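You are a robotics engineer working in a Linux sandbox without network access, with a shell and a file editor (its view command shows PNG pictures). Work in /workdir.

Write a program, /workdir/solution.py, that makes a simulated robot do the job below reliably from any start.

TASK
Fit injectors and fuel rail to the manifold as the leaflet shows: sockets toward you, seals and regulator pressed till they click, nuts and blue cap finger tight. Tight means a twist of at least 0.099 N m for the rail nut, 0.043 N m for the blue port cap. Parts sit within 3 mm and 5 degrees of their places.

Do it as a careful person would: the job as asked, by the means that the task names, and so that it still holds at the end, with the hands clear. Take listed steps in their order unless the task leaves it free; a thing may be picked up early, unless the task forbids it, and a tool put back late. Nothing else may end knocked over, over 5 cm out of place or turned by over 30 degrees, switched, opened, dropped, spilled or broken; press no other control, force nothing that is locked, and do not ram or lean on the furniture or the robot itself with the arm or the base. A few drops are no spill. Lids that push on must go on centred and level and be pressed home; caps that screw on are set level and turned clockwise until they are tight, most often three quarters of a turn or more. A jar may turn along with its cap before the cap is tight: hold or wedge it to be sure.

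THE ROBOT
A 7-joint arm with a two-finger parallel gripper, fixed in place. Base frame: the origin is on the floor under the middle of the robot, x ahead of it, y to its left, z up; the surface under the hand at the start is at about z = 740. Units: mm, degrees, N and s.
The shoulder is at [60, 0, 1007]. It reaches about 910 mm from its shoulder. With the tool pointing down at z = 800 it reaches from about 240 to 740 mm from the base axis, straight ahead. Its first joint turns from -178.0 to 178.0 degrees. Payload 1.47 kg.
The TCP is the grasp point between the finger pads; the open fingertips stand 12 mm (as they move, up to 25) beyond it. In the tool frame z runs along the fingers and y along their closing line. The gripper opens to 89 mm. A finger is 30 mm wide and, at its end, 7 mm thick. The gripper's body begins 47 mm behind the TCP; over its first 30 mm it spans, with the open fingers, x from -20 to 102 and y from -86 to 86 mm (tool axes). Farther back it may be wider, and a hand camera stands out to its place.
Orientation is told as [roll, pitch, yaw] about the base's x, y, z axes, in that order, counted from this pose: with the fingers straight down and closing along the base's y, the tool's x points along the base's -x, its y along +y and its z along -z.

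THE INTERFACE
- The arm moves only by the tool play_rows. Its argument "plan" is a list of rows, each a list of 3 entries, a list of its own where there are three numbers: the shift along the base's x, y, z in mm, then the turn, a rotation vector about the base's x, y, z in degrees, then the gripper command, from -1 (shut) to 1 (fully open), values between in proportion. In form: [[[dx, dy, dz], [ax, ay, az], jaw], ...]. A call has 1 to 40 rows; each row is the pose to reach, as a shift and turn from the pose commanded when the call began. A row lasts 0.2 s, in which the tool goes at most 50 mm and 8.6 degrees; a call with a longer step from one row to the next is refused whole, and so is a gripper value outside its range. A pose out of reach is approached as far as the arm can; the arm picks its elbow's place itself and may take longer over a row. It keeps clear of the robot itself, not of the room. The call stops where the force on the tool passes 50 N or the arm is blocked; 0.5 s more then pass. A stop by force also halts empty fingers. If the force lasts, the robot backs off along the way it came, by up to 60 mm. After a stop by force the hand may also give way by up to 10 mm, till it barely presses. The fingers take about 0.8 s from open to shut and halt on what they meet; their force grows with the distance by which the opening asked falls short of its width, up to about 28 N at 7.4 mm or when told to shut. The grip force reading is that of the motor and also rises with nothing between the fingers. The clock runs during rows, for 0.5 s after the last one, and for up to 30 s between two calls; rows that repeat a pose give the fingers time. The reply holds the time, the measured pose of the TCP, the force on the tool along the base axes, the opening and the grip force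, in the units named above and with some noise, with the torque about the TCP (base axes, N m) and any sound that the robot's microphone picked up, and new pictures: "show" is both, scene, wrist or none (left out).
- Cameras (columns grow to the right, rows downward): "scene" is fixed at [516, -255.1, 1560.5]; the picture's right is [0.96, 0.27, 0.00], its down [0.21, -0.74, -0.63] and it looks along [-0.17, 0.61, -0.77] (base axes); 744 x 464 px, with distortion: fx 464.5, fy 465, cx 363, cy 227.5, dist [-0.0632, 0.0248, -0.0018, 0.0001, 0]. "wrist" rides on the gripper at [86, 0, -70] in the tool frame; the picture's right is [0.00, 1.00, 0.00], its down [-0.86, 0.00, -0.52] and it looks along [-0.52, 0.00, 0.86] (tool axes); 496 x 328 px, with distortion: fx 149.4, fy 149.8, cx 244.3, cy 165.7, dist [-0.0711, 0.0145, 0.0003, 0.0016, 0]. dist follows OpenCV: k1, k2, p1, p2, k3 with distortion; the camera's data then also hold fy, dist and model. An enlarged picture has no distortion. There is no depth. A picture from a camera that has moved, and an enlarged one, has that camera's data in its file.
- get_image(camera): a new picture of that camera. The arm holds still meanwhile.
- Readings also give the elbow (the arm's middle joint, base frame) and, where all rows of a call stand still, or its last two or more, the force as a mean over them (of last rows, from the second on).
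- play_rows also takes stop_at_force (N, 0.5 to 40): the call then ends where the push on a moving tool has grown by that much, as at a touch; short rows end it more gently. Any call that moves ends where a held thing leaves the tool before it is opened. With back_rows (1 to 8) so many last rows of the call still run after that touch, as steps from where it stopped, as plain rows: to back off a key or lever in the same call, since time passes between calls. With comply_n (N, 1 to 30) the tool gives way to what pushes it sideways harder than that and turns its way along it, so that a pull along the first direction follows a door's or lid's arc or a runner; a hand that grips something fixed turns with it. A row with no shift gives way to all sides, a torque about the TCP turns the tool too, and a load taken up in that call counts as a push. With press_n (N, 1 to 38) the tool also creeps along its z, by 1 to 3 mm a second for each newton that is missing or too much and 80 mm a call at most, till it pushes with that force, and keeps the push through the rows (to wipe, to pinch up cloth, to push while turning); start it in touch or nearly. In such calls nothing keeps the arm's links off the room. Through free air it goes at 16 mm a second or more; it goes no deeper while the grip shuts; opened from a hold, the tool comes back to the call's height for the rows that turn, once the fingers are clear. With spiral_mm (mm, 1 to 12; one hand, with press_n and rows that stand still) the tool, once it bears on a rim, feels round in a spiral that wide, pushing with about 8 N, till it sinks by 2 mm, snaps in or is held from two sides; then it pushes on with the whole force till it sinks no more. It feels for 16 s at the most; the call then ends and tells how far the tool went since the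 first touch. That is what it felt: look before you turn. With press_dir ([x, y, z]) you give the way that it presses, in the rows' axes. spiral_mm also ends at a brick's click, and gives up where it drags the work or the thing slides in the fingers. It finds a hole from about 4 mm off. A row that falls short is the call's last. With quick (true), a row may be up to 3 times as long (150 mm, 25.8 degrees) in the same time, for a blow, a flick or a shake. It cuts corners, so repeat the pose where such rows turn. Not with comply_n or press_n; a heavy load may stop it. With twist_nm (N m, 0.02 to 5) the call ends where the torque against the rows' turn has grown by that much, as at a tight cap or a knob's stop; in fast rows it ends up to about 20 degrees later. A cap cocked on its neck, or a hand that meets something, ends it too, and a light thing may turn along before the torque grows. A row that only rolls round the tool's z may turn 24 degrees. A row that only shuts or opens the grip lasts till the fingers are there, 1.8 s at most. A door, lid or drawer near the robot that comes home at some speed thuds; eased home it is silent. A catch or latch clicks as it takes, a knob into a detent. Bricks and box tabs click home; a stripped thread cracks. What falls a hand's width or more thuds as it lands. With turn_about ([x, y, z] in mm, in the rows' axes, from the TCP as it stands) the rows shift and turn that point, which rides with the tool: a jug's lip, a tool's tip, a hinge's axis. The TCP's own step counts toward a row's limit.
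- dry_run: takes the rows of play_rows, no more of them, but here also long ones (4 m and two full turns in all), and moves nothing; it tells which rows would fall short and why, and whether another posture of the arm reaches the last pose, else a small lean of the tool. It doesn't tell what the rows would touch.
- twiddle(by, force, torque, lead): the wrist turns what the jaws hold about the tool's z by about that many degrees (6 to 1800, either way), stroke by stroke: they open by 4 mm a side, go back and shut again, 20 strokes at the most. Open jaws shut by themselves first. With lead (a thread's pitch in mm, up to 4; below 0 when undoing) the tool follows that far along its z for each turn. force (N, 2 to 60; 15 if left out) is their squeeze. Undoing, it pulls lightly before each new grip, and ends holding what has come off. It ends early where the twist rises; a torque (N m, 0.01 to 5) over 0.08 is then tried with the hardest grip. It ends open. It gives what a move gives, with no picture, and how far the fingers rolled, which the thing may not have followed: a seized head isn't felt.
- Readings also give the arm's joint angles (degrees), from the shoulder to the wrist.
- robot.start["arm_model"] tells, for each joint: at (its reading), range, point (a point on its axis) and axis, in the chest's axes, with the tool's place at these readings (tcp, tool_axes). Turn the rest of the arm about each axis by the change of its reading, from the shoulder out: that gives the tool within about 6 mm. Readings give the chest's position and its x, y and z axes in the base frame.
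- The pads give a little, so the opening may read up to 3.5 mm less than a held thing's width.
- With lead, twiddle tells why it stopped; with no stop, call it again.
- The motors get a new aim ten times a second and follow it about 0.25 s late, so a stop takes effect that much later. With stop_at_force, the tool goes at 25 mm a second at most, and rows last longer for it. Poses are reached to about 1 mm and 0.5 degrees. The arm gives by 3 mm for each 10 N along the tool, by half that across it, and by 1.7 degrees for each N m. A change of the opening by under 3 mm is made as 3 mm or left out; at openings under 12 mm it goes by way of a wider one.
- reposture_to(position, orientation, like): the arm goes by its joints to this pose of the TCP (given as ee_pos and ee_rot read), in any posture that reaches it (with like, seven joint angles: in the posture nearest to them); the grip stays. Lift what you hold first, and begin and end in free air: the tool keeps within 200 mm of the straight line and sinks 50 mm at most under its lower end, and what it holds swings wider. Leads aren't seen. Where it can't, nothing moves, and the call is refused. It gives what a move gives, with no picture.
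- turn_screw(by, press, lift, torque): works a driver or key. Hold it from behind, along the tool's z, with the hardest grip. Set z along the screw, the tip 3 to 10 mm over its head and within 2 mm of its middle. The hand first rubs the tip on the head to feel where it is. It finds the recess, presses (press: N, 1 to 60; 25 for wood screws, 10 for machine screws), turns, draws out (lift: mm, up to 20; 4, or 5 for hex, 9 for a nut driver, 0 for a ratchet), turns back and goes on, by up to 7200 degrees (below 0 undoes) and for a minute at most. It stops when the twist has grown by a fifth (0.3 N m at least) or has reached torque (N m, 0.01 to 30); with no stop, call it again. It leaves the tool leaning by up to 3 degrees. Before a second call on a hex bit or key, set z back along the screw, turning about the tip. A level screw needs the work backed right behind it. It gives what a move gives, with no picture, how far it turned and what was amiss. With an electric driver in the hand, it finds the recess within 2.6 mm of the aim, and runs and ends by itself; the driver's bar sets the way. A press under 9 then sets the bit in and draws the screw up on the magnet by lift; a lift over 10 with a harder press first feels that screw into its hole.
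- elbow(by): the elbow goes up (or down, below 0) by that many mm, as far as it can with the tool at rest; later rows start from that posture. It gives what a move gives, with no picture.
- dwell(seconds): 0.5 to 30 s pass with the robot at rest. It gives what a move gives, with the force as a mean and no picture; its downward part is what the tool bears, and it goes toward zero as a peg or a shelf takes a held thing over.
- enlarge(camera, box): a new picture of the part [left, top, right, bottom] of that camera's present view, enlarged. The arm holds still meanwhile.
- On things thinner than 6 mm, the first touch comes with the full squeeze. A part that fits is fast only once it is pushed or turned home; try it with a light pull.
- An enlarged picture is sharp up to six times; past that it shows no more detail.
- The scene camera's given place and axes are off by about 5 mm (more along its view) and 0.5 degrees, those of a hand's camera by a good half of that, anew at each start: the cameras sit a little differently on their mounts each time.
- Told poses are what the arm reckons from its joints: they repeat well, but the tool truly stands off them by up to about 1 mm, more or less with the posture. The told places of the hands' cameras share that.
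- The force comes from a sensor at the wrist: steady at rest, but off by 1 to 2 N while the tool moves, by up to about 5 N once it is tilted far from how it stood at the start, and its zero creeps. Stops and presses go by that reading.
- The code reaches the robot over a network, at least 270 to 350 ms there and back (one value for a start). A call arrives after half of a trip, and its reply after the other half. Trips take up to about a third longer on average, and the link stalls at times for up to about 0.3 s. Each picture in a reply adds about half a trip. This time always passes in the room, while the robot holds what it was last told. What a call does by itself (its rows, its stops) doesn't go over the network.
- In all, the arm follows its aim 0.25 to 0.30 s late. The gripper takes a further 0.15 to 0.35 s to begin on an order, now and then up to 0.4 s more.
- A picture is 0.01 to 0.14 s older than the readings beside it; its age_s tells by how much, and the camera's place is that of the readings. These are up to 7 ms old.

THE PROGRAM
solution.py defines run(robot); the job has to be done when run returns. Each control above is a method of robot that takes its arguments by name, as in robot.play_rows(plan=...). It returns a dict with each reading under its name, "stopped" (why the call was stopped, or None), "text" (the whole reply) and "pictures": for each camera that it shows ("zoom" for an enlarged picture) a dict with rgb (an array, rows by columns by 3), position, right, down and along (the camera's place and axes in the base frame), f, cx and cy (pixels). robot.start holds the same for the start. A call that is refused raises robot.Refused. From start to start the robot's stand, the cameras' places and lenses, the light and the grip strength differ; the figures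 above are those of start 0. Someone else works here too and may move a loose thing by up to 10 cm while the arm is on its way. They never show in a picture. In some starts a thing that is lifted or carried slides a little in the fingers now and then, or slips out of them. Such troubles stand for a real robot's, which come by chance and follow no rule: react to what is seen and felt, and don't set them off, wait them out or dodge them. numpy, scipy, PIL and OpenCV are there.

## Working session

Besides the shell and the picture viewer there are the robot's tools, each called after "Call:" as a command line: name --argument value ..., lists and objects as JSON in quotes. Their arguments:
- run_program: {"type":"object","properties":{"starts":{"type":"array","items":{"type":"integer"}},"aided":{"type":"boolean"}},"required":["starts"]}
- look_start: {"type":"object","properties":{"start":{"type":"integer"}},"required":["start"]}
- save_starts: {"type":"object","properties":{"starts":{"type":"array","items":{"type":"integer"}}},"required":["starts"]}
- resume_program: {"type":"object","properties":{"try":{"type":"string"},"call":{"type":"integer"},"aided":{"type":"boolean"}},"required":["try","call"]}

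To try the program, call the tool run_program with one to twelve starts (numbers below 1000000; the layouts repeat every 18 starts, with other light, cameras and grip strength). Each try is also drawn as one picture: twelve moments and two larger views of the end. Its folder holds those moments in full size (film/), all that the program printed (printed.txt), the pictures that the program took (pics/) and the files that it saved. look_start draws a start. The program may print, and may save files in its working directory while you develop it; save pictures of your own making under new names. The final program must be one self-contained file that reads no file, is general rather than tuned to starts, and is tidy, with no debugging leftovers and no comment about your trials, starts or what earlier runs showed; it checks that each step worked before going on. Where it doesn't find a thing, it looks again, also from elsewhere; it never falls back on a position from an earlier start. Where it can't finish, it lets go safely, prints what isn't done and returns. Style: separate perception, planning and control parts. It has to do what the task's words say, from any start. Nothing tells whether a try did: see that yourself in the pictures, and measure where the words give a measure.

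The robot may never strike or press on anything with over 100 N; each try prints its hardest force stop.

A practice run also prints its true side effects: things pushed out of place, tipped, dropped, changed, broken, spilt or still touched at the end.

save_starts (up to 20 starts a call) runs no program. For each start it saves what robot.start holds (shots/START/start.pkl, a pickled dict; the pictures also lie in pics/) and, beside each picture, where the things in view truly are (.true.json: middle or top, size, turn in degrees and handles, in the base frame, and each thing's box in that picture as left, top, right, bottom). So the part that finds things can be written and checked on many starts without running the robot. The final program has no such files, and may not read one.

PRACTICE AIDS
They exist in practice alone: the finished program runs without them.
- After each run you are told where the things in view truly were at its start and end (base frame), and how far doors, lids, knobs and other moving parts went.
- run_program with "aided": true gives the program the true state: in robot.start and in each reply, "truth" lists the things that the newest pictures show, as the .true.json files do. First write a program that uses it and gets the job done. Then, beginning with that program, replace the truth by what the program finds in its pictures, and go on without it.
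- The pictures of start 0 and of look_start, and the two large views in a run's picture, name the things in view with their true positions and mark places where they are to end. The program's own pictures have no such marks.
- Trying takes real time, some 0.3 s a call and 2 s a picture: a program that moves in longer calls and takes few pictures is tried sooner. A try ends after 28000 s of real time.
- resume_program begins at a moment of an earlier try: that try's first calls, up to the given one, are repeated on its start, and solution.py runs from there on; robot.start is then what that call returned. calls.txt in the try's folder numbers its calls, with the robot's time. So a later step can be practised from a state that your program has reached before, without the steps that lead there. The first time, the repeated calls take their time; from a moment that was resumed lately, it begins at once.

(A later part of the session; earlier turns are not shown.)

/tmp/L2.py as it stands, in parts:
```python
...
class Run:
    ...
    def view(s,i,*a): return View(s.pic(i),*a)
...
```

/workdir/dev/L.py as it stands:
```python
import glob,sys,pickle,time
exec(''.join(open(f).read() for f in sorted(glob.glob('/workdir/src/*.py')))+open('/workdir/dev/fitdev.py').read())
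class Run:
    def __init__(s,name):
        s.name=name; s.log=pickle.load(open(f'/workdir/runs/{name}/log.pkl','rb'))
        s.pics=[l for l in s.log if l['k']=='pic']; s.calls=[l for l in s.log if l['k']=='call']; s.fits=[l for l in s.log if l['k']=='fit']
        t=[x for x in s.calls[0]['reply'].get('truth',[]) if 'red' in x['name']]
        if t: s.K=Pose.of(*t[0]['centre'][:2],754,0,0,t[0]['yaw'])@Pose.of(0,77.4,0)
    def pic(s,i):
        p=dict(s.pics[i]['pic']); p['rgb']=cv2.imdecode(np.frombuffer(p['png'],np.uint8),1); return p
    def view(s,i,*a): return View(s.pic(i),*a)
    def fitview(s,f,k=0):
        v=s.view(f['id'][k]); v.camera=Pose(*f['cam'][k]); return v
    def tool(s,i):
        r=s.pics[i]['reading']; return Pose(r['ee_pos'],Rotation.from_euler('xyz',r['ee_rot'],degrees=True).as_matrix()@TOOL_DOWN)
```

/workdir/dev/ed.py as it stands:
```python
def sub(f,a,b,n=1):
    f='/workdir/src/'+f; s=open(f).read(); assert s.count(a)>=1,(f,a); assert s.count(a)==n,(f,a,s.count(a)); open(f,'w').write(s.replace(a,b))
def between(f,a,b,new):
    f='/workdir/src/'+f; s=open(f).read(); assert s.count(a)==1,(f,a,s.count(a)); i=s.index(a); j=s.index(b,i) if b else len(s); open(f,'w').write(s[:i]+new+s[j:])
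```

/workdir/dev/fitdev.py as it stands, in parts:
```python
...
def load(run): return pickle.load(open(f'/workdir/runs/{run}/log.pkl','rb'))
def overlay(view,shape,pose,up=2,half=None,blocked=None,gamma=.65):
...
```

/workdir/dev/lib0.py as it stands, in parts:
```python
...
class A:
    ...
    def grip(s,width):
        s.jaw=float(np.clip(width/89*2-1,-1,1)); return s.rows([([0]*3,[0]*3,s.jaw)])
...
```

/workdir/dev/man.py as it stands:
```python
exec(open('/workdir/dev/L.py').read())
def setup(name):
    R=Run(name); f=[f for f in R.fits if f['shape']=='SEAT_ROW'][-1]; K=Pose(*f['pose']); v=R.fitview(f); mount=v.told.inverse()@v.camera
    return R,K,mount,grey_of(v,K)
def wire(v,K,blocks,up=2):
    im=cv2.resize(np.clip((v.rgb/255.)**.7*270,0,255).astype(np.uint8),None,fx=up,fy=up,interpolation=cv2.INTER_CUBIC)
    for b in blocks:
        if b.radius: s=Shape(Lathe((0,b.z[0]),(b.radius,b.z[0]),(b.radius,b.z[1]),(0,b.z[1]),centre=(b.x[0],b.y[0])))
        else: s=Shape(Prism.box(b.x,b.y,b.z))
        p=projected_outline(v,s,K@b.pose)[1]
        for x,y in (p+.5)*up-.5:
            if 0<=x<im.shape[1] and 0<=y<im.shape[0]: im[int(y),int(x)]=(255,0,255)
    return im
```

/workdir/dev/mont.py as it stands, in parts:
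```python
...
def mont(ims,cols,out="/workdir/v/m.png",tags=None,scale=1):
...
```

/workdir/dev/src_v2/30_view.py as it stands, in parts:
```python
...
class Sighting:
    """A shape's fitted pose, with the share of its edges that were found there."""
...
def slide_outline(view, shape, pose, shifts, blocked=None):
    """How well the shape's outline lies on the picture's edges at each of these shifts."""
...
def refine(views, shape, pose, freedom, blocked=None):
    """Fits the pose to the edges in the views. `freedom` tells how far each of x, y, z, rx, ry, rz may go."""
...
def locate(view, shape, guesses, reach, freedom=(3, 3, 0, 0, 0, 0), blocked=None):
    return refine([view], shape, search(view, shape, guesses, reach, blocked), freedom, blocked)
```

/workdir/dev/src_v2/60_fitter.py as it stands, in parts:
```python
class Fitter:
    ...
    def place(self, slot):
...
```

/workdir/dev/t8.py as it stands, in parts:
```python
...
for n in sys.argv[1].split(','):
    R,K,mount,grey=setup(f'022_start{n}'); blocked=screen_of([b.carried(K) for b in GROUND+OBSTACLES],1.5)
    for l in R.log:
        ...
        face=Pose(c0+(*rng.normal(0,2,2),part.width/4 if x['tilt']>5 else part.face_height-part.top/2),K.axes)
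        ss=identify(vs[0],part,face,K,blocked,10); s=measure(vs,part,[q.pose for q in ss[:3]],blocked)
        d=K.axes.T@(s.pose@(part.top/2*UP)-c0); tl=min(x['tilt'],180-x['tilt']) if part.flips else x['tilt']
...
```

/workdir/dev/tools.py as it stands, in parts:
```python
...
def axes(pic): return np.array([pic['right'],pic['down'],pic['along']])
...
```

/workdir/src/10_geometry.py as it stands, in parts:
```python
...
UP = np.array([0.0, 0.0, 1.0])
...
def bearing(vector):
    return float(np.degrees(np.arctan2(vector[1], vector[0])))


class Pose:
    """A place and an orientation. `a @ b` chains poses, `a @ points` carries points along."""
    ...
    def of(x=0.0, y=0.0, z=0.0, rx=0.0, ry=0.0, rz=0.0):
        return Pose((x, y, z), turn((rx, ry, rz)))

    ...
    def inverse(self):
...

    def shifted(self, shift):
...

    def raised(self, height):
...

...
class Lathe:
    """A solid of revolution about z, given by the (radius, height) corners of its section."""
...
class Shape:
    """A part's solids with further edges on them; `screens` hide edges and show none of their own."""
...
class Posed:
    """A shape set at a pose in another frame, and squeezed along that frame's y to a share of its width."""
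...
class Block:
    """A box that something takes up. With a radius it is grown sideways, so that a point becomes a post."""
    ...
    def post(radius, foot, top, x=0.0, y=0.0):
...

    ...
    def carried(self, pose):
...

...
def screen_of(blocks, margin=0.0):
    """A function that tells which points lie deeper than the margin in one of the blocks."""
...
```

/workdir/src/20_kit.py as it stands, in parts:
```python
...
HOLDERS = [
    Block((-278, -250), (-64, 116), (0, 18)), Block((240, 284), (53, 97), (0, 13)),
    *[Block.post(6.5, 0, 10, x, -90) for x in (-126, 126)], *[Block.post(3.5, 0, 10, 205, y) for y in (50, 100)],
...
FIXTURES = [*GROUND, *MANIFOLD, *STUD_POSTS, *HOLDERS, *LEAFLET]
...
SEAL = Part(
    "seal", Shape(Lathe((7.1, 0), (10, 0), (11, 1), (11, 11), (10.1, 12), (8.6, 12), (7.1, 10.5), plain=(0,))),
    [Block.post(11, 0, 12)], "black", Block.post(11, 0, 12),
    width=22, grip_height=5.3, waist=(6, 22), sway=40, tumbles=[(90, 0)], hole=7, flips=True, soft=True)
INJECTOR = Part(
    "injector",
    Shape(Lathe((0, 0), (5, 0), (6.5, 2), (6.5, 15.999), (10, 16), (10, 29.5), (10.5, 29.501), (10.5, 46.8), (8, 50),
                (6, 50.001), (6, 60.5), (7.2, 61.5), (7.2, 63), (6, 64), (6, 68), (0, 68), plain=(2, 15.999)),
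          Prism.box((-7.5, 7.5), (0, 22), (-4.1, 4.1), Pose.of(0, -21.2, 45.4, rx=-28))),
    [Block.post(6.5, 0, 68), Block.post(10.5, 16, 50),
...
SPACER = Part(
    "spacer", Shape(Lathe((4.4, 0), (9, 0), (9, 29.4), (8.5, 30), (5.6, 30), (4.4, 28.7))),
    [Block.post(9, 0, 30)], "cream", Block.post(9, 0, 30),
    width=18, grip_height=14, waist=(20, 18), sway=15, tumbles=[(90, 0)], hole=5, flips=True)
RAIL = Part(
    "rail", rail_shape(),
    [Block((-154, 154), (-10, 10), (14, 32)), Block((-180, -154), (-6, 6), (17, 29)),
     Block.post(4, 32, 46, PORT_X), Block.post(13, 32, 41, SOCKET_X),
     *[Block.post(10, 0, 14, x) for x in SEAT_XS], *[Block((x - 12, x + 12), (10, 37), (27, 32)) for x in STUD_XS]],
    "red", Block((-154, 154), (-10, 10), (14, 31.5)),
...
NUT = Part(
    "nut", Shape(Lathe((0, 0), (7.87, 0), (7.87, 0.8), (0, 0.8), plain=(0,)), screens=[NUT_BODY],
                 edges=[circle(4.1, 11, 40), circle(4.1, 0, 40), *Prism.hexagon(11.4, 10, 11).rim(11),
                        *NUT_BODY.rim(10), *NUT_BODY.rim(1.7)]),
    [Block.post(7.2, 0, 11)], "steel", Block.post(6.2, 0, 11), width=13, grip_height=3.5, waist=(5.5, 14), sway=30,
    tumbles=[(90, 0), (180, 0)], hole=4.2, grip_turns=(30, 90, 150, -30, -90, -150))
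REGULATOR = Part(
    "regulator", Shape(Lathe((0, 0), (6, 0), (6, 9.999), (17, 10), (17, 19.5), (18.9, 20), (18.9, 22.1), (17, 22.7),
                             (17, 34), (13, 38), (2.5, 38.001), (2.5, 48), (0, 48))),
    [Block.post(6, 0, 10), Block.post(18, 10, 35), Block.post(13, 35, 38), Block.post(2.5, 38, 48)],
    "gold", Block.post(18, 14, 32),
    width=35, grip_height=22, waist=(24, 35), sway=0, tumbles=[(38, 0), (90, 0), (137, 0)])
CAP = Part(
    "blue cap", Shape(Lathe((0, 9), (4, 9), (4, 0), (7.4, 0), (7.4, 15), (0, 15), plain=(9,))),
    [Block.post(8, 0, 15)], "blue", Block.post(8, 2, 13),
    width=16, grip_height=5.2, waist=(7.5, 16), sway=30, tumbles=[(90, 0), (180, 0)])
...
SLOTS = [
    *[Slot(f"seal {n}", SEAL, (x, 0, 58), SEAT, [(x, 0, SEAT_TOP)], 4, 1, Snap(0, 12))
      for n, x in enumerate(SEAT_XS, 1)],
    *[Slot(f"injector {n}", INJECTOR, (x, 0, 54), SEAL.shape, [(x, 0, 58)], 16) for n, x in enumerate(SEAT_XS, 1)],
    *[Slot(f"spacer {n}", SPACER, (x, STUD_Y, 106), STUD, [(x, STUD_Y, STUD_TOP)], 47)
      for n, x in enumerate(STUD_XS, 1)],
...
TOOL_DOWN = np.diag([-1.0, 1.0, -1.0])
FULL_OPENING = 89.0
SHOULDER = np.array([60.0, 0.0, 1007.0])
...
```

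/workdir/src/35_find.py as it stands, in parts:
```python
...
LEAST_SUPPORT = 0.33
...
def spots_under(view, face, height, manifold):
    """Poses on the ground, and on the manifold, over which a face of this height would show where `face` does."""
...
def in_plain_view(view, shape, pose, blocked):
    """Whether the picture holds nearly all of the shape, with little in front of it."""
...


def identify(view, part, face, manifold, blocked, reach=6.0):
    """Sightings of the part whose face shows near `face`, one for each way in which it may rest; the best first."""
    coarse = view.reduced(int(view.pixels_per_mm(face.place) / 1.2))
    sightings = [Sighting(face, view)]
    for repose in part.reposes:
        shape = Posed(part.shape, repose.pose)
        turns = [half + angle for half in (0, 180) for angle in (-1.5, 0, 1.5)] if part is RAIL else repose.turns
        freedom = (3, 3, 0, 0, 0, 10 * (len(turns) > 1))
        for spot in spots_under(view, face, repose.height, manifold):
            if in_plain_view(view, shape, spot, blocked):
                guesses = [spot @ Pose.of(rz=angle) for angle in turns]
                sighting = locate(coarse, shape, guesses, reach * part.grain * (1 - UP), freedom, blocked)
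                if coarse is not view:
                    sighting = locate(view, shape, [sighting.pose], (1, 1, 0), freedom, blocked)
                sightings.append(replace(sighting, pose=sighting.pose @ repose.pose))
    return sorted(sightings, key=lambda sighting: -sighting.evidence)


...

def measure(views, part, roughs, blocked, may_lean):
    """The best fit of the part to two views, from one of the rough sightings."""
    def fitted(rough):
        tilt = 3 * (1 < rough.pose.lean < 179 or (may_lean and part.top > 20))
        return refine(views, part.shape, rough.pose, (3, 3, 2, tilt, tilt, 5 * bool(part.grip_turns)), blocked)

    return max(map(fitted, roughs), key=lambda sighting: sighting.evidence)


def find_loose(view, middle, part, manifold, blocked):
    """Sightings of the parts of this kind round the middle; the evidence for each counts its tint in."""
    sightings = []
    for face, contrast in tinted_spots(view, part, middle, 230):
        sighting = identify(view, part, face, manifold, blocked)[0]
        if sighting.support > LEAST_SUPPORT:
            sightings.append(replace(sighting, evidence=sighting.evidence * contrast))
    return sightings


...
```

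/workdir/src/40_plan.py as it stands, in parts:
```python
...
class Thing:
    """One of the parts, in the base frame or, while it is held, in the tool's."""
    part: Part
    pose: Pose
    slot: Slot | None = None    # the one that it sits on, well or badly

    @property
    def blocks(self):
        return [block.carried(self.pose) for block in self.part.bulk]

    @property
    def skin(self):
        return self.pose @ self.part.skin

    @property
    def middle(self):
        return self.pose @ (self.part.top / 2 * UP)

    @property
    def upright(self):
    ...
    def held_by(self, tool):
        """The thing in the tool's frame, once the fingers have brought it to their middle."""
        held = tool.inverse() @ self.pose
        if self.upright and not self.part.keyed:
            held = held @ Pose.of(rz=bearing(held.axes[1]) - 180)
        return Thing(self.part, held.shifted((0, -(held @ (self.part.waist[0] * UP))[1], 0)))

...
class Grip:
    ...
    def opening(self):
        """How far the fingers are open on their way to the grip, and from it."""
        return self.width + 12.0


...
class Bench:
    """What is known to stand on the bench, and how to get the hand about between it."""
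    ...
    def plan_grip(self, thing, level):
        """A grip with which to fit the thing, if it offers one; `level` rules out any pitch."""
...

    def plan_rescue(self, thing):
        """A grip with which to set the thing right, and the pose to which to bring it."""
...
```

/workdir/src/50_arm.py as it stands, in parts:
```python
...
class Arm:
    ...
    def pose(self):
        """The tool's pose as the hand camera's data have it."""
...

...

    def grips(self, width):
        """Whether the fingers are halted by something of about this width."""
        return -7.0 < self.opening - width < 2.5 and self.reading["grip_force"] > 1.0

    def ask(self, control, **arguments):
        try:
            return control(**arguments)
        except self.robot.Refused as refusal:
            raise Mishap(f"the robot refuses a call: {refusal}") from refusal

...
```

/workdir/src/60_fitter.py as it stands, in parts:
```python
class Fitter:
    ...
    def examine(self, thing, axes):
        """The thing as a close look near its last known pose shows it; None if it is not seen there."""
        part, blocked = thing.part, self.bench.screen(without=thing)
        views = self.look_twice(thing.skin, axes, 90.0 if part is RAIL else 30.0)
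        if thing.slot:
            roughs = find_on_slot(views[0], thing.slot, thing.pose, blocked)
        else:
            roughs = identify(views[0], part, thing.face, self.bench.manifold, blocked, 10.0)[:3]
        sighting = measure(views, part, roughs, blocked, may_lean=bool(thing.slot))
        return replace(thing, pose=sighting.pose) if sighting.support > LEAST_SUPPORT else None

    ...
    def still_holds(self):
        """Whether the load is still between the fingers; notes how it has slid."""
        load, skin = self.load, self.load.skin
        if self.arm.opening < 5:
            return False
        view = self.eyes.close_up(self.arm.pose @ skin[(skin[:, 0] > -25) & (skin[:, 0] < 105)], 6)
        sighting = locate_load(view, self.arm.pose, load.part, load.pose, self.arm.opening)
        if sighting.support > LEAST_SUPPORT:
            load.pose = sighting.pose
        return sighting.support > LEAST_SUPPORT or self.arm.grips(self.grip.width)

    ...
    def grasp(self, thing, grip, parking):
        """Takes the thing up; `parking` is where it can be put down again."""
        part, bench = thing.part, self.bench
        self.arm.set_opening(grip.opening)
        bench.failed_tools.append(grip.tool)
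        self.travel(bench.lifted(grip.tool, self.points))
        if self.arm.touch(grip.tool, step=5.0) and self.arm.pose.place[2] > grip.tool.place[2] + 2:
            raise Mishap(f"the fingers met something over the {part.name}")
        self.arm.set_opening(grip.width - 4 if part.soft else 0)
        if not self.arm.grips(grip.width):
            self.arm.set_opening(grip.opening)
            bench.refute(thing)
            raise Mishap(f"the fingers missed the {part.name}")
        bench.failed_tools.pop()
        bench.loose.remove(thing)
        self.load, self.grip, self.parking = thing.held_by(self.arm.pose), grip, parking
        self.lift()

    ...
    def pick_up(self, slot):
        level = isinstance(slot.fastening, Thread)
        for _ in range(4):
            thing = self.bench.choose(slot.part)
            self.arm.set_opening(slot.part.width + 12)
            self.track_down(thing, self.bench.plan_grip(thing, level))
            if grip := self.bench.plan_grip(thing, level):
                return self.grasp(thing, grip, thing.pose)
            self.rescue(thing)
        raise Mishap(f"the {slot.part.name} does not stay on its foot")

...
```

```bash
cd /workdir && cat > /tmp/e.py <<'E'
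exec(open('/workdir/dev/ed.py').read())
sub('40_plan.py','''        if self.upright and not self.part.keyed:
            held = held @ Pose.of(rz=bearing(held.axes[1]) - 180)
''','')
sub('40_plan.py','return self.width + 12.0','return self.width + FINGER_ROOM')
sub('20_kit.py','FULL_OPENING = 89.0','FULL_OPENING, FINGER_ROOM = 89.0, 12.0')
sub('60_fitter.py','slot.part.width + 12)','slot.part.width + FINGER_ROOM)')
sub('60_fitter.py','''        if self.arm.opening < 5:
            return False
''','''        if not (self.arm.squeezing or load.part.soft):
            return False
''')
sub('60_fitter.py','or self.arm.grips(self.grip.width)','or self.arm.squeezing')
sub('60_fitter.py','if not self.arm.grips(grip.width):','if not (self.arm.squeezing and -7.0 < self.arm.opening - grip.width < 2.5):')
between('50_arm.py','    def grips(self','    def ask(','''    @property
    def squeezing(self):
        """Whether the fingers are halted by something between them."""
        return self.opening > 5.0 and self.reading["grip_force"] > 1.0

''')
E
python /tmp/e.py && sed -i 's/GROUND+OBSTACLES/FIXTURES/; s/measure(vs,part,\[q.pose for q in ss\[:3\]\],blocked)/measure(vs,part,ss[:3],blocked,False)/' dev/t8.py && python dev/t8.py 5,8,9,10,13,15
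```

```text
5 60 inj t 90 z 10.0 | lean 91 sup 0.58 [1.2 6.6 0.4] 90:180 90:137 90:88 12.3s 
5 62 spa t 90 z 9.0 | lean 90 sup 0.61 [ 0.8  0.6 -0. ] 90:74 0:0 0:-30 0.7s 
5 64 spa t 90 z 9.0 | lean 91 sup 0.63 [ 0.7  0.3 -0. ] 90:83 0:0 0:-34 0.7s 
5 66 sea t 90 z 11.0 | lean 89 sup 0.36 [0.8 0.5 0.2] 90:14 0:0 0:-25 0.5s 
5 68 sea t 180 z 6.0 | lean 0 sup 0.60 [0.5 0.4 0.5] 0:102 0:0 90:-11 0.7s 
5 70 nut t 0 z 5.0 | lean 0 sup 0.70 [0.5 0.8 0.7] 0:116 180:31 0:0 0.8s 
5 72 reg t 137 z 19.0 | lean 137 sup 0.64 [0.5 1.  0.6] 137:140 38:47 0:0 4.3s 
8 52 spa t 90 z 9.0 | lean 90 sup 0.71 [ 0.5 -0.5 -0.8] 90:75 0:0 0:-49 0.7s 
8 54 spa t 90 z -5.0 | lean 90 sup 0.79 [ 0.1  0.  -0.3] 90:88 0:0 0:-31 0.5s 
8 56 rai t 92 z 26.0 | lean 0 sup 0.21 [  6.6 -21.1  -6.7] 0:0 0:-46 6.8s BAD
8 58 sea t 0 z 6.0 | lean 0 sup 0.79 [-0.1 -1.4 -0.4] 0:143 0:0 90:-21 0.6s 
8 60 nut t 0 z 57.0 | lean 0 sup 0.79 [ 0.2 -0.3  0.5] 0:118 180:33 0:0 1.0s 
8 62 blu t 180 z 7.0 | lean 180 sup 0.54 [0.4 0.  0.3] 180:34 0:12 0:0 0.5s 
9 57 inj t 90 z 10.0 | lean 92 sup 0.52 [5.4 2.7 1.3] 90:145 90:114 90:100 11.0s 
9 59 inj t 84 z 17.0 | lean 88 sup 0.23 [ 1.9  2.7 -8.3] 90:19 90:9 0:0 9.1s 
9 61 sea t 0 z 58.0 | lean 0 sup 0.76 [ 0.3 -1.3  0. ] 0:136 0:0 90:-10 0.6s 
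10 56 inj t 0 z 34.0 | lean 0 sup 0.71 [0.7 6.2 0.3] 0:212 0:0 90:-20 7.4s 
10 58 spa t 0 z 22.0 | lean 0 sup 0.33 [ 0.8  0.8 -5.5] 0:27 0:0 0.3s BAD
10 60 rai t 90 z 24.0 | lean 0 sup 0.27 [-1.1 -3.  28.7] 0:138 0:0 6.4s BAD
10 62 sea t 90 z 11.0 | lean 90 sup 0.55 [ 0.  -0.9 -0.5] 90:52 0:0 0:-28 0.6s 
10 64 reg t 90 z 18.0 | lean 89 sup 0.60 [-0.3  0.  -0.7] 90:122 137:2 0:0 4.5s 
13 55 spa t 90 z 9.0 | lean 92 sup 0.63 [0.8 0.8 0.1] 90:81 0:0 0:-34 0.7s 
13 57 spa t 90 z 9.0 | lean 90 sup 0.67 [0.3 0.9 0.2] 90:64 0:0 0:-22 0.8s 
13 59 sea t 90 z 11.0 | lean 90 sup 0.62 [ 0.6 -0.6  0.1] 90:49 0:0 0:-7 0.5s 
13 61 reg t 90 z 18.0 | lean 90 sup 0.66 [ 0.3  0.8 -0.4] 90:146 0:0 137:-10 4.1s 
13 63 blu t 180 z 7.0 | lean 180 sup 0.55 [0.9 0.5 0.9] 180:37 0:12 90:0 0.6s 
15 55 inj t 66 z 13.0 | lean 67 sup 0.56 [-0.5  1.4  6.3] 66:158 0:0 90:-4 12.2s 
15 57 rai t 46 z 15.0 | lean 0 sup 0.32 [-21.3  17.6  11.3] 0:0 0:-67 5.9s BAD
15 59 sea t 90 z 11.0 | lean 91 sup 0.50 [ 0.5 -0.4  0.4] 90:75 0:0 0:-14 0.5s 
15 61 reg t 90 z 18.0 | lean 137 sup 0.24 [-0.8 -4.1  1.6] 0:0 90:-8 137:-12 4.4s BAD
15 63 blu t 0 z 7.0 | lean 0 sup 0.38 [0.  0.7 1.2] 0:13 180:4 0:0 0.6s 
```

View /workdir/v/m.png

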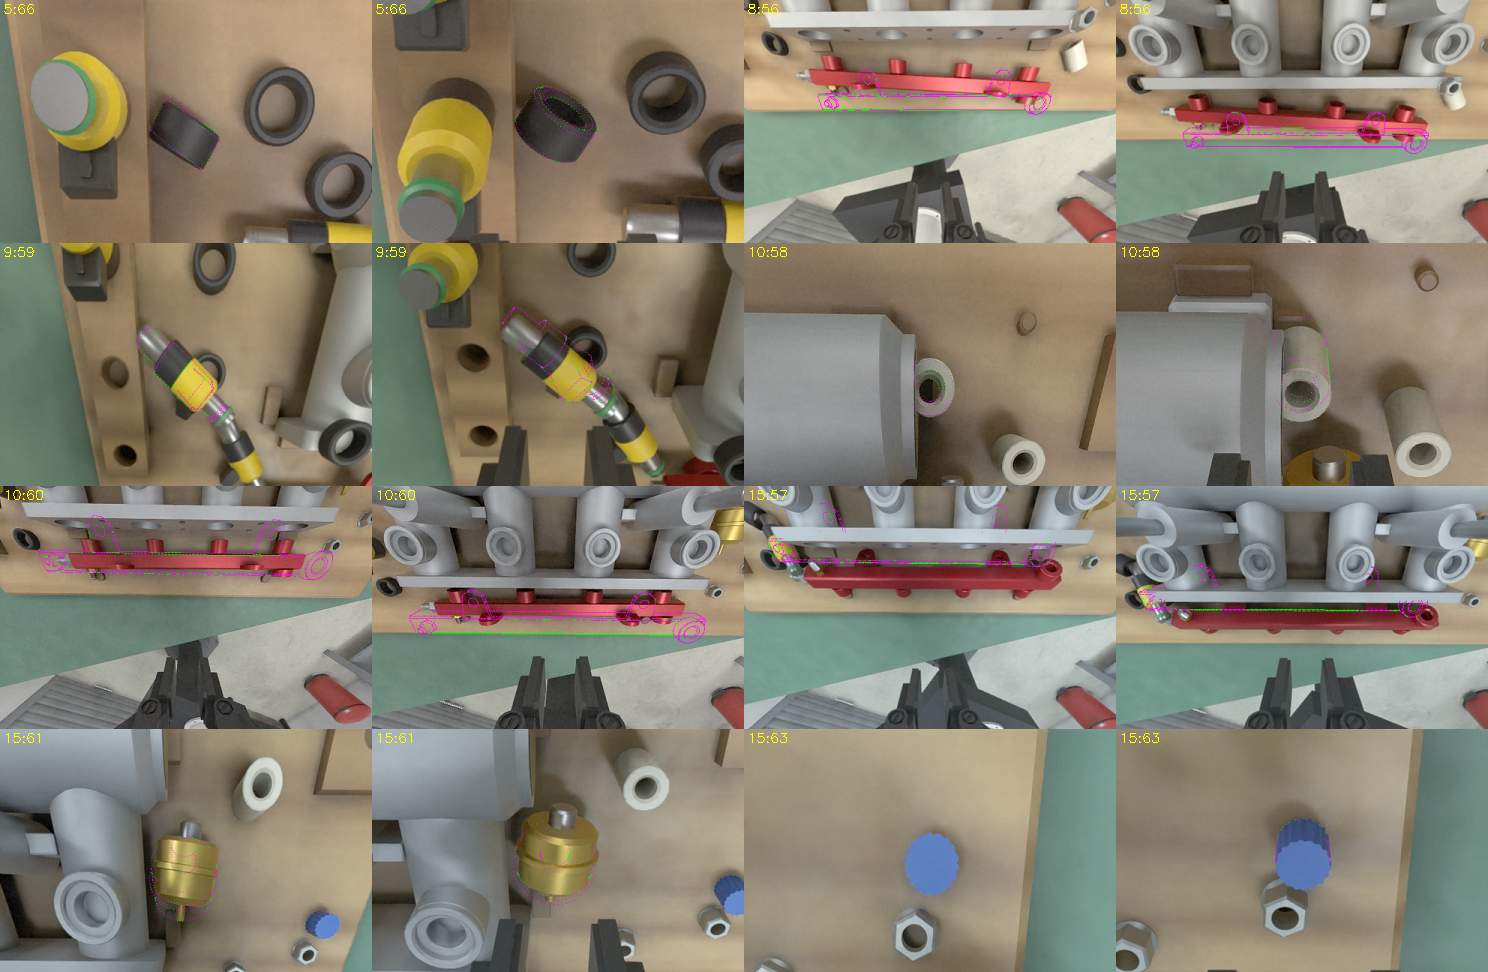

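```bash
cd /workdir && cat > /tmp/e.py <<'E'
exec(open('/workdir/dev/ed.py').read())
sub('35_find.py','    sightings = [Sighting(face, view)]\n','    sightings = []\n')
sub('35_find.py','''        sighting = identify(view, part, face, manifold, blocked)[0]
        if sighting.support > LEAST_SUPPORT:
            sightings.append(replace(sighting, evidence=sighting.evidence * contrast))
''','''        for sighting in identify(view, part, face, manifold, blocked)[:1]:
            if sighting.support > LEAST_SUPPORT:
                sightings.append(replace(sighting, evidence=sighting.evidence * contrast))
''')
between('35_find.py','def measure(views','def find_loose','''def measure(views, part, roughs, blocked, may_lean):
    """The part's pose from two views, starting from rough sightings in the first; None if it is not borne out."""
    fits = []
    for rough in (sighting.pose for sighting in roughs):
        sight = views[0].camera.place - rough @ (part.top / 2 * UP)
        rises = np.outer(np.arange(-3, 16, 0.5), sight / sight[2])
        propped = rough.shifted(rises[slide_outline(views[1], part.shape, rough, rises, blocked).argmax()])
        tilt = 3 * (1 < rough.lean < 179 or (may_lean and part.top > 20))
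        freedom = (3, 3, 2, tilt, tilt, 5 * bool(part.grip_turns))
        fits += [refine(views, part.shape, pose, freedom, blocked) for pose in (rough, propped)]
    best = max(fits, key=lambda sighting: sighting.evidence, default=None)
    return best if best and best.support > LEAST_SUPPORT else None


''')
sub('60_fitter.py','if sighting.support > LEAST_SUPPORT else None','if sighting else None')
E
python /tmp/e.py && cat > /tmp/d.py <<'E'
exec(open('/workdir/dev/man.py').read())
R,K,mount,grey=setup('022_start15'); blocked=screen_of([b.carried(K) for b in FIXTURES],1.5)
l=[l for l in R.log if l['k']=='thing' and l['first']==61][0]; x=l['truth']; print(x); v=R.view(61,mount,grey); part=REGULATOR
c0=K@(R.K.inverse()@np.array(x['centre'],float)-(0,1.4,0)); face=Pose(c0+(0,0,9),K.axes)
for rp in part.reposes:
    for spot in spots_under(v,face,rp.height,K): print(rp.pose.lean,(K.inverse()@spot).place.round(),in_plain_view(v,Posed(part.shape,rp.pose),spot,blocked))
ss=identify(v,part,face,K,blocked,10)
mont([overlay(v,part.shape,s.pose,up=1,blocked=blocked) for s in ss],2,tags=['%.0f %.2f'%(s.pose.lean,s.support) for s in ss])
E
python /tmp/d.py
```

```text
{'name': 'pressure regulator', 'centre': [505.0, 230.0, 772.0], 'size': [35.0, 35.0, 48.0], 'yaw': -68.0, 'tilt': 90, 'foot_top_z': [750.0, 794.0]}
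0.0 [169.  14.   0.] True
37.99999999999999 [169.  14.   0.] True
89.99999999999999 [169.  14.   0.] True
137.00000000000003 [169.  14.   0.] True
```

View /workdir/v/m.png

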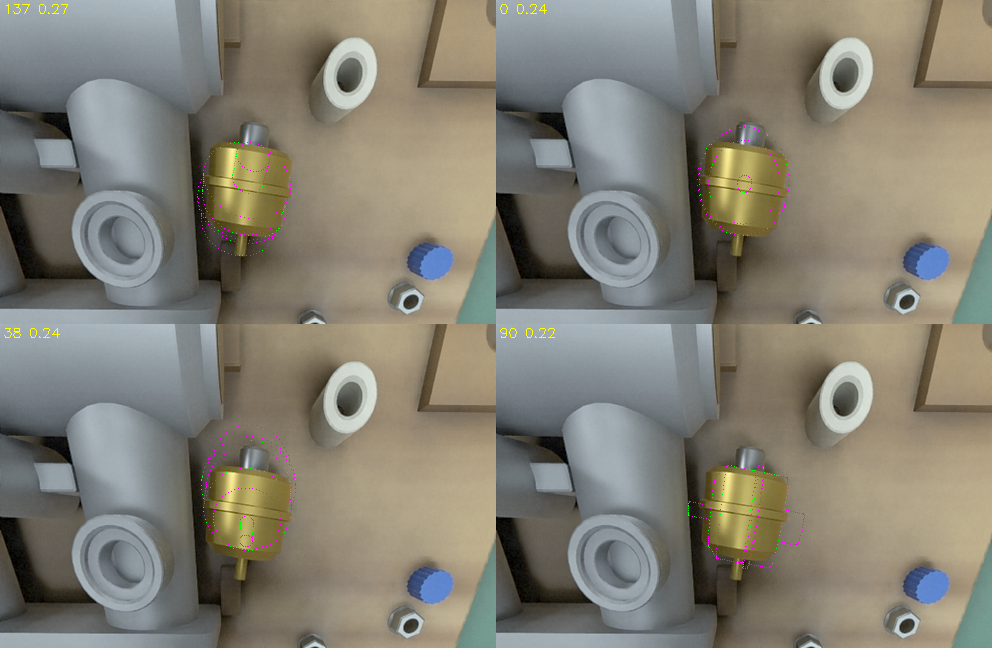

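```bash
cd /workdir && cat > /tmp/e.py <<'E'
exec(open('/workdir/dev/ed.py').read())
between('35_find.py','''            if in_plain_view(view, shape, spot, blocked):''','    return sorted(sightings','''            if in_plain_view(view, shape, spot, blocked):
                guesses = [spot @ Pose.of(rz=angle) for angle in turns]
                sighting = max((locate(coarse, shape, guesses[first:first + 9], slide, freedom, blocked)
                                for first in range(0, len(guesses), 9)), key=lambda sighting: sighting.evidence)
                if coarse is not view:
                    sighting = locate(view, shape, [sighting.pose], (1, 1, 0), freedom, blocked)
                sightings.append(replace(sighting, pose=sighting.pose @ repose.pose))
''')
sub('35_find.py','''    sightings = []
    for repose in part.reposes:''','''    sightings, slide = [], reach * part.grain * (1 - UP)
    for repose in part.reposes:''')
E
python /tmp/e.py && cat > dev/t8.py <<'E'
# close-view test on dropped things: t8.py starts [part names to show]
exec(open('/workdir/dev/man.py').read())
P={'yellow':INJECTOR,'seal':SEAL,'spacer':SPACER,'nut':NUT,'regul':REGULATOR,'cap':CAP}
rng=np.random.default_rng(0); ims=[];tags=[]; only=sys.argv[2:] 
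for n in sys.argv[1].split(','):
    R,K,mount,grey=setup(f'022_start{n}'); blocked=screen_of([b.carried(K) for b in FIXTURES],1.5)
    for l in R.log:
        if l['k']!='thing' or l['first']+1>=len(R.pics) or 'red' in l['truth']['name']: continue
        x=l['truth']; part=[p for k,p in P.items() if k in x['name']][0]; vs=[R.view(l['first']+i,mount,grey) for i in(0,1)]
        if only and part.name[:3] not in only: continue
        c=np.array(x['centre'],float); t=time.time()
        c0=K@(R.K.inverse()@c-(0,1.4,0))
        face=Pose(c0+(*rng.normal(0,2,2),part.width/4 if x['tilt']>5 else part.face_height-part.top/2),K.axes)
        ss=identify(vs[0],part,face,K,blocked,10); s0=measure(vs,part,ss[:3],blocked,False); s=s0 or ss[0]
        d=K.axes.T@(s.pose@(part.top/2*UP)-c0); tl=min(x['tilt'],180-x['tilt']) if part.flips else x['tilt']
        bad=not s0 or abs(s.pose.lean-tl)>6 or np.linalg.norm(d)>(4 if part not in(INJECTOR,RAIL) else 12)
        print(n,l['first'],part.name[:3],'t',x['tilt'],'z',c[2]-754,'| lean %.0f sup %.2f'%(s.pose.lean,s.support),d.round(1),' '.join(f'{q.pose.lean:.0f}:{q.evidence:.0f}' for q in ss[:3]),'%.1fs'%(time.time()-t),'BAD'*int(bad))
        if bad or s.support<.45 or only:
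            for v in vs: ims.append(overlay(v,part.shape,s.pose,up=1,blocked=blocked)); tags.append(f"{n}:{l['first']}")
if ims: mont(ims[:16],4,tags=tags[:16])
E
python dev/t8.py 5,9,10,13,15 reg inj
```

```text
5 60 inj t 90 z 10.0 | lean 91 sup 0.58 [1.2 6.6 0.4] 90:180 90:137 90:88 15.7s 
5 72 reg t 137 z 19.0 | lean 137 sup 0.64 [0.5 1.  0.6] 137:140 38:47 0:-10 5.7s 
9 57 inj t 90 z 10.0 | lean 92 sup 0.52 [5.4 2.7 1.4] 90:147 90:116 90:101 14.5s 
9 59 inj t 84 z 17.0 | lean 85 sup 0.49 [2.8 2.7 4.9] 90:20 90:8 66:-7 11.6s 
10 56 inj t 0 z 34.0 | lean 0 sup 0.71 [0.7 6.2 0.3] 0:212 90:-24 90:-46 10.8s 
10 64 reg t 90 z 18.0 | lean 89 sup 0.60 [-0.3  0.  -0.7] 90:124 137:-10 0:-21 6.5s 
13 61 reg t 90 z 18.0 | lean 90 sup 0.67 [ 0.3  0.8 -0.4] 90:145 38:0 137:-9 5.5s 
15 55 inj t 66 z 13.0 | lean 67 sup 0.56 [-0.5  1.4  6.3] 66:159 90:1 90:-8 13.5s 
15 61 reg t 90 z 18.0 | lean 90 sup 0.26 [-6.6 -3.   0. ] 90:-10 0:-14 137:-21 6.2s BAD
```

View /workdir/v/m.png

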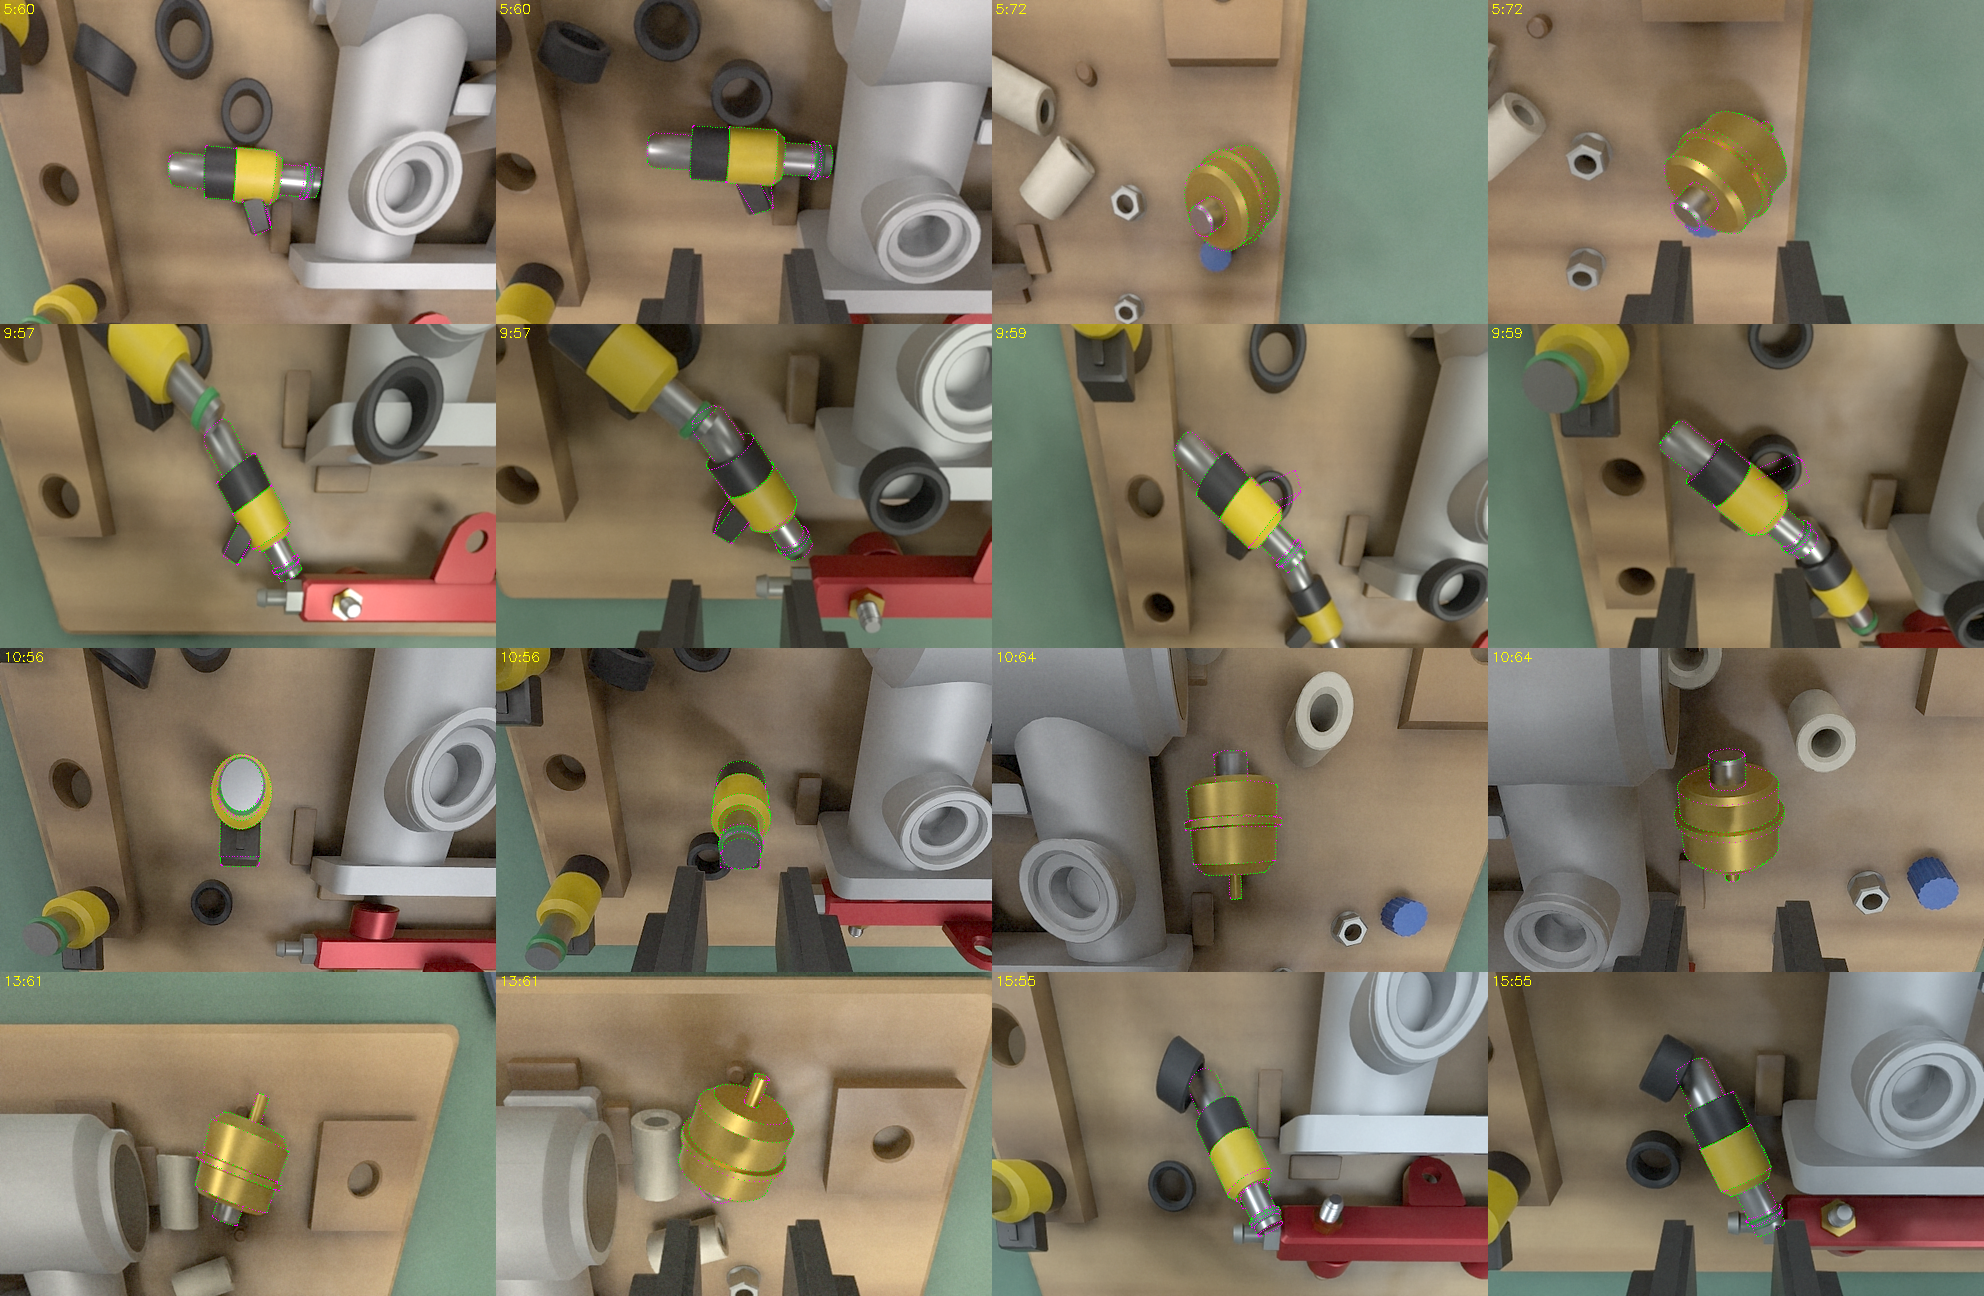

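```bash
cd /workdir && cat > /tmp/d.py <<'E'
exec(open('/workdir/dev/man.py').read())
cases=[]
for n,first in((5,72),(10,64),(13,61)):
    R,K,mount,grey=setup(f'022_start{n}'); blocked=screen_of([b.carried(K) for b in FIXTURES],1.5)
    x=[l for l in R.log if l['k']=='thing' and l['first']==first][0]['truth']; vs=[R.view(first+i,mount,grey) for i in(0,1)]
    c0=K@(R.K.inverse()@np.array(x['centre'],float)-(0,1.4,0)); s=measure(vs,REGULATOR,identify(vs[0],REGULATOR,Pose(c0+(0,0,9),K.axes),K,blocked,10)[:1],blocked,False); cases.append((vs,s.pose,blocked))
def sh(p): return Shape(Lathe((0,p[0]),(p[1],p[0]),(p[1],p[2]-.001),(p[3],p[2]),(17,p[4]),(17,19.5),(18.9,20),(18.9,22.1),(17,22.7),(17,34),(13,38),(2.5,38.001),(2.5,48),(0,48)))
def ev(p): return sum(refine(vs,sh(p),pose,(3,3,2,3,3,0),b).evidence for vs,pose,b in cases)
p=[0,6,10,14,12]; best=ev(p); print(best)
for it in range(2):
  for i,vals in enumerate(([0,.5,1,1.5,2],[5.5,6,6.5],[8,9,10,11],[12,13,14,15,16],[10.5,11,11.5,12,13,14])):
    for v in vals:
        q=list(p);q[i]=v
        if q[4]<=q[2]: continue
        e=ev(q)
        if e>best: best,p=e,q
  print(p,best)
E
python /tmp/d.py
```

```text
747.2
[1, 6, 8, 15, 10.5] 1319.6
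[1, 6, 8, 15, 10.5] 1319.6
```

```bash
cd /workdir && cat > /tmp/e.py <<'E'
exec(open('/workdir/dev/ed.py').read())
sub('20_kit.py','''Lathe((0, 0), (6, 0), (6, 9.999), (17, 10), (17, 19.5), (18.9, 20), (18.9, 22.1), (17, 22.7),
                             (17, 34), (13, 38), (2.5, 38.001), (2.5, 48), (0, 48))),
    [Block.post(6, 0, 10), Block.post(18, 10, 35),''','''Lathe((0, 0), (5, 0), (6, 1), (6, 7.999), (15, 8), (17, 10.5), (17, 19.5), (18.9, 20),
                             (18.9, 22.1), (17, 22.7), (17, 34), (13, 38), (2.5, 38.001), (2.5, 48), (0, 48))),
    [Block.post(6, 0, 8), Block.post(18, 10, 35),''')
sub('20_kit.py','Block((240, 284), (53, 97), (0, 13))','Block((240, 284), (53, 97), (0, 10))')
E
python /tmp/e.py; python dev/t8.py 5,10,13,15 reg spa blu sea nut
```

```text
5 62 spa t 90 z 9.0 | lean 90 sup 0.61 [ 0.8  0.6 -0. ] 90:74 0:-27 0.9s 
5 64 spa t 90 z 9.0 | lean 91 sup 0.64 [ 0.7  0.3 -0. ] 90:81 0:-23 0.8s 
5 66 sea t 90 z 11.0 | lean 89 sup 0.36 [0.8 0.5 0.3] 90:13 0:-24 0.6s 
5 68 sea t 180 z 6.0 | lean 0 sup 0.60 [0.5 0.4 0.5] 0:102 90:-9 0.8s 
5 70 nut t 0 z 5.0 | lean 0 sup 0.71 [0.5 0.8 0.7] 0:116 180:30 90:-48 1.3s 
5 72 reg t 137 z 19.0 | lean 137 sup 0.75 [0.6 1.  0.4] 137:232 38:31 0:-4 5.8s Traceback (most recent call last):
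  File "/workdir/dev/t8.py", line 14, in <module>
    ss=identify(vs[0],part,face,K,blocked,10); s0=measure(vs,part,ss[:3],blocked,False); s=s0 or ss[0]
                                                                                                 ~~^^^
IndexError: list index out of range
```

```bash
cd /workdir && cat > dev/t11.py <<'E'
# plan rescues for the measured census poses
exec(open('/workdir/dev/man.py').read())
import os
P={'yellow':INJECTOR,'seal':SEAL,'spacer':SPACER,'nut':NUT,'regul':REGULATOR,'cap':CAP}
if not os.path.exists('/tmp/poses.pkl'):
    out=[]
    for n in (5,8,9,10,13,15):
        R,K,mount,grey=setup(f'022_start{n}'); blocked=screen_of([b.carried(K) for b in FIXTURES],1.5)
        for l in R.log:
            if l['k']!='thing' or l['first']+1>=len(R.pics) or 'red' in l['truth']['name']: continue
            x=l['truth']; key=[k for k in P if k in x['name']][0]; part=P[key]; vs=[R.view(l['first']+i,mount,grey) for i in(0,1)]
            c0=K@(R.K.inverse()@np.array(x['centre'],float)-(0,1.4,0))
            s=measure(vs,part,identify(vs[0],part,Pose(c0+(0,0,part.width/4 if x['tilt']>5 else part.face_height-part.top/2),K.axes),K,blocked,10)[:3],blocked,False)
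            if s: out.append((n,l['first'],key,(K.place,K.axes),(s.pose.place,s.pose.axes)))
    pickle.dump(out,open('/tmp/poses.pkl','wb'))
def tray(K):
    T=[(INJECTOR,-264,-49+50*i,2) for i in range(4)]+[(SEAL,-207,-49+50*i,0) for i in range(4)]+[(NUT,207,-49,0),(NUT,207,1,0),(SPACER,205,50,0),(SPACER,205,100,0),(CAP,258,-15,0),(REGULATOR,262,75,2),(RAIL,0,-90.7,0)]
    return [Thing(p,K@Pose.of(x,y,z)) for p,x,y,z in T]
ORDER=[SEAL,INJECTOR,SPACER,RAIL,NUT,REGULATOR,CAP]
for n,first,key,K,pose in pickle.load(open('/tmp/poses.pkl','rb')):
    K=Pose(*K); th=Thing(P[key],Pose(*pose)); B=Bench(K); i=ORDER.index(th.part)
    rest=[t for t in tray(K) if ORDER.index(t.part)>=i]; rest.remove(min((t for t in rest if t.part is th.part),key=lambda t:np.linalg.norm(t.pose.place[:2])))
    B.loose=rest+[th]; B.fitted={s:Thing(s.part,K@Pose(s.home),s) for s in SLOTS if ORDER.index(s.part)<i}
    msg=f"{n}:{first} {key[:4]} {(K.inverse()@th.middle).round()} l{th.pose.lean:.0f}"; t=time.time()
    try:
        for _ in range(4):
            g=B.plan_grip(th,th.part in(NUT,CAP))
            if g: msg+=' => GRIP'; break
            g,rest=B.plan_rescue(th); rel=rest@th.held_by(g.tool).pose.inverse()
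            pit=lambda t:np.degrees(np.arcsin(t.axes[2,0]))
            msg+=f" | p{pit(g.tool):.0f} w{g.width:.0f}>p{pit(rel):.0f} l{rest.lean:.0f} at{(K.inverse()@Thing(th.part,rest).middle).round()}"
            l=min(rest.lean,180-rest.lean) if th.part.flips else rest.lean
            th.pose=rest if l>50 else Pose.of(*rest.place[:2],K.place[2],rz=rest.heading)
            th.pose=th.pose.raised(K.place[2]-th.skin[:,2].min())
    except Mishap as e: msg+=' FAIL '+str(e)
    print(msg,'%.0fs'%(time.time()-t),flush=True)
E
python dev/t11.py
```

```text
5:60 yell [-180.    4.   10.] l91 FAIL the hand has no room to grip the injector 1s
5:62 spac [186.  12.   9.] l90 FAIL the hand has no room to grip the spacer 2s
5:64 spac [174.  43.   9.] l91 FAIL the hand has no room to set the spacer aside 1s
5:66 seal [-236.   43.   11.] l89 FAIL the hand has no room to grip the seal 2s
5:68 seal [-180.   27.    6.] l0 => GRIP 1s
5:70 nut [216.   3.   6.] l0 => GRIP 0s
5:72 regu [267.   5.  19.] l137 FAIL the hand has no room to set the regulator aside 0s
8:52 spac [185. -55.   8.] l90 FAIL the hand has no room to set the spacer aside 1s
8:54 spac [142. 213.  -5.] l90 FAIL the hand has no room to set the spacer aside 1s
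8:58 seal [-194.  -40.    6.] l0 => GRIP 1s
8:60 nut [139. -34.  58.] l0 FAIL the hand has no room to set the nut aside 7s
8:62 cap [242.   2.   7.] l180 FAIL the hand has no room to set the blue cap aside 3s
9:57 yell [-178.  -54.   11.] l92 FAIL the hand has no room to grip the injector 1s
9:59 yell [-220.   -3.   22.] l85 FAIL the hand has no room to set the injector aside 0s
9:61 seal [-139.  -30.   58.] l0 => GRIP 0s
10:56 yell [-192.   -4.   34.] l0 => GRIP 0s
10:58 spac [165.  76.  22.] l0 FAIL the hand has no room to set the spacer aside 8s
10:62 seal [-237.   41.   10.] l90 FAIL the hand has no room to grip the seal 2s
10:64 regu [177.  18.  17.] l90 FAIL the hand has no room to grip the regulator 1s
13:55 spac [186.  27.   9.] l92 FAIL the hand has no room to set the spacer aside 1s
13:57 spac [176.  70.   9.] l90 FAIL the hand has no room to grip the spacer 1s
13:59 seal [-238.  -47.   11.] l90 FAIL the hand has no room to set the seal aside 2s
13:61 regu [205.  82.  18.] l90 FAIL the hand has no room to set the regulator aside 1s
13:63 cap [209. -47.   8.] l180 FAIL the hand has no room to set the blue cap aside 2s
15:55 yell [-176.  -37.   19.] l67 FAIL the hand has no room to set the injector aside 1s
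15:59 seal [-199.  -10.   11.] l91 FAIL the hand has no room to set the seal aside 1s
15:61 regu [169.  14.  18.] l89 FAIL the hand has no room to grip the regulator 1s
15:63 cap [262. -14.   8.] l0 => GRIP 0s
```

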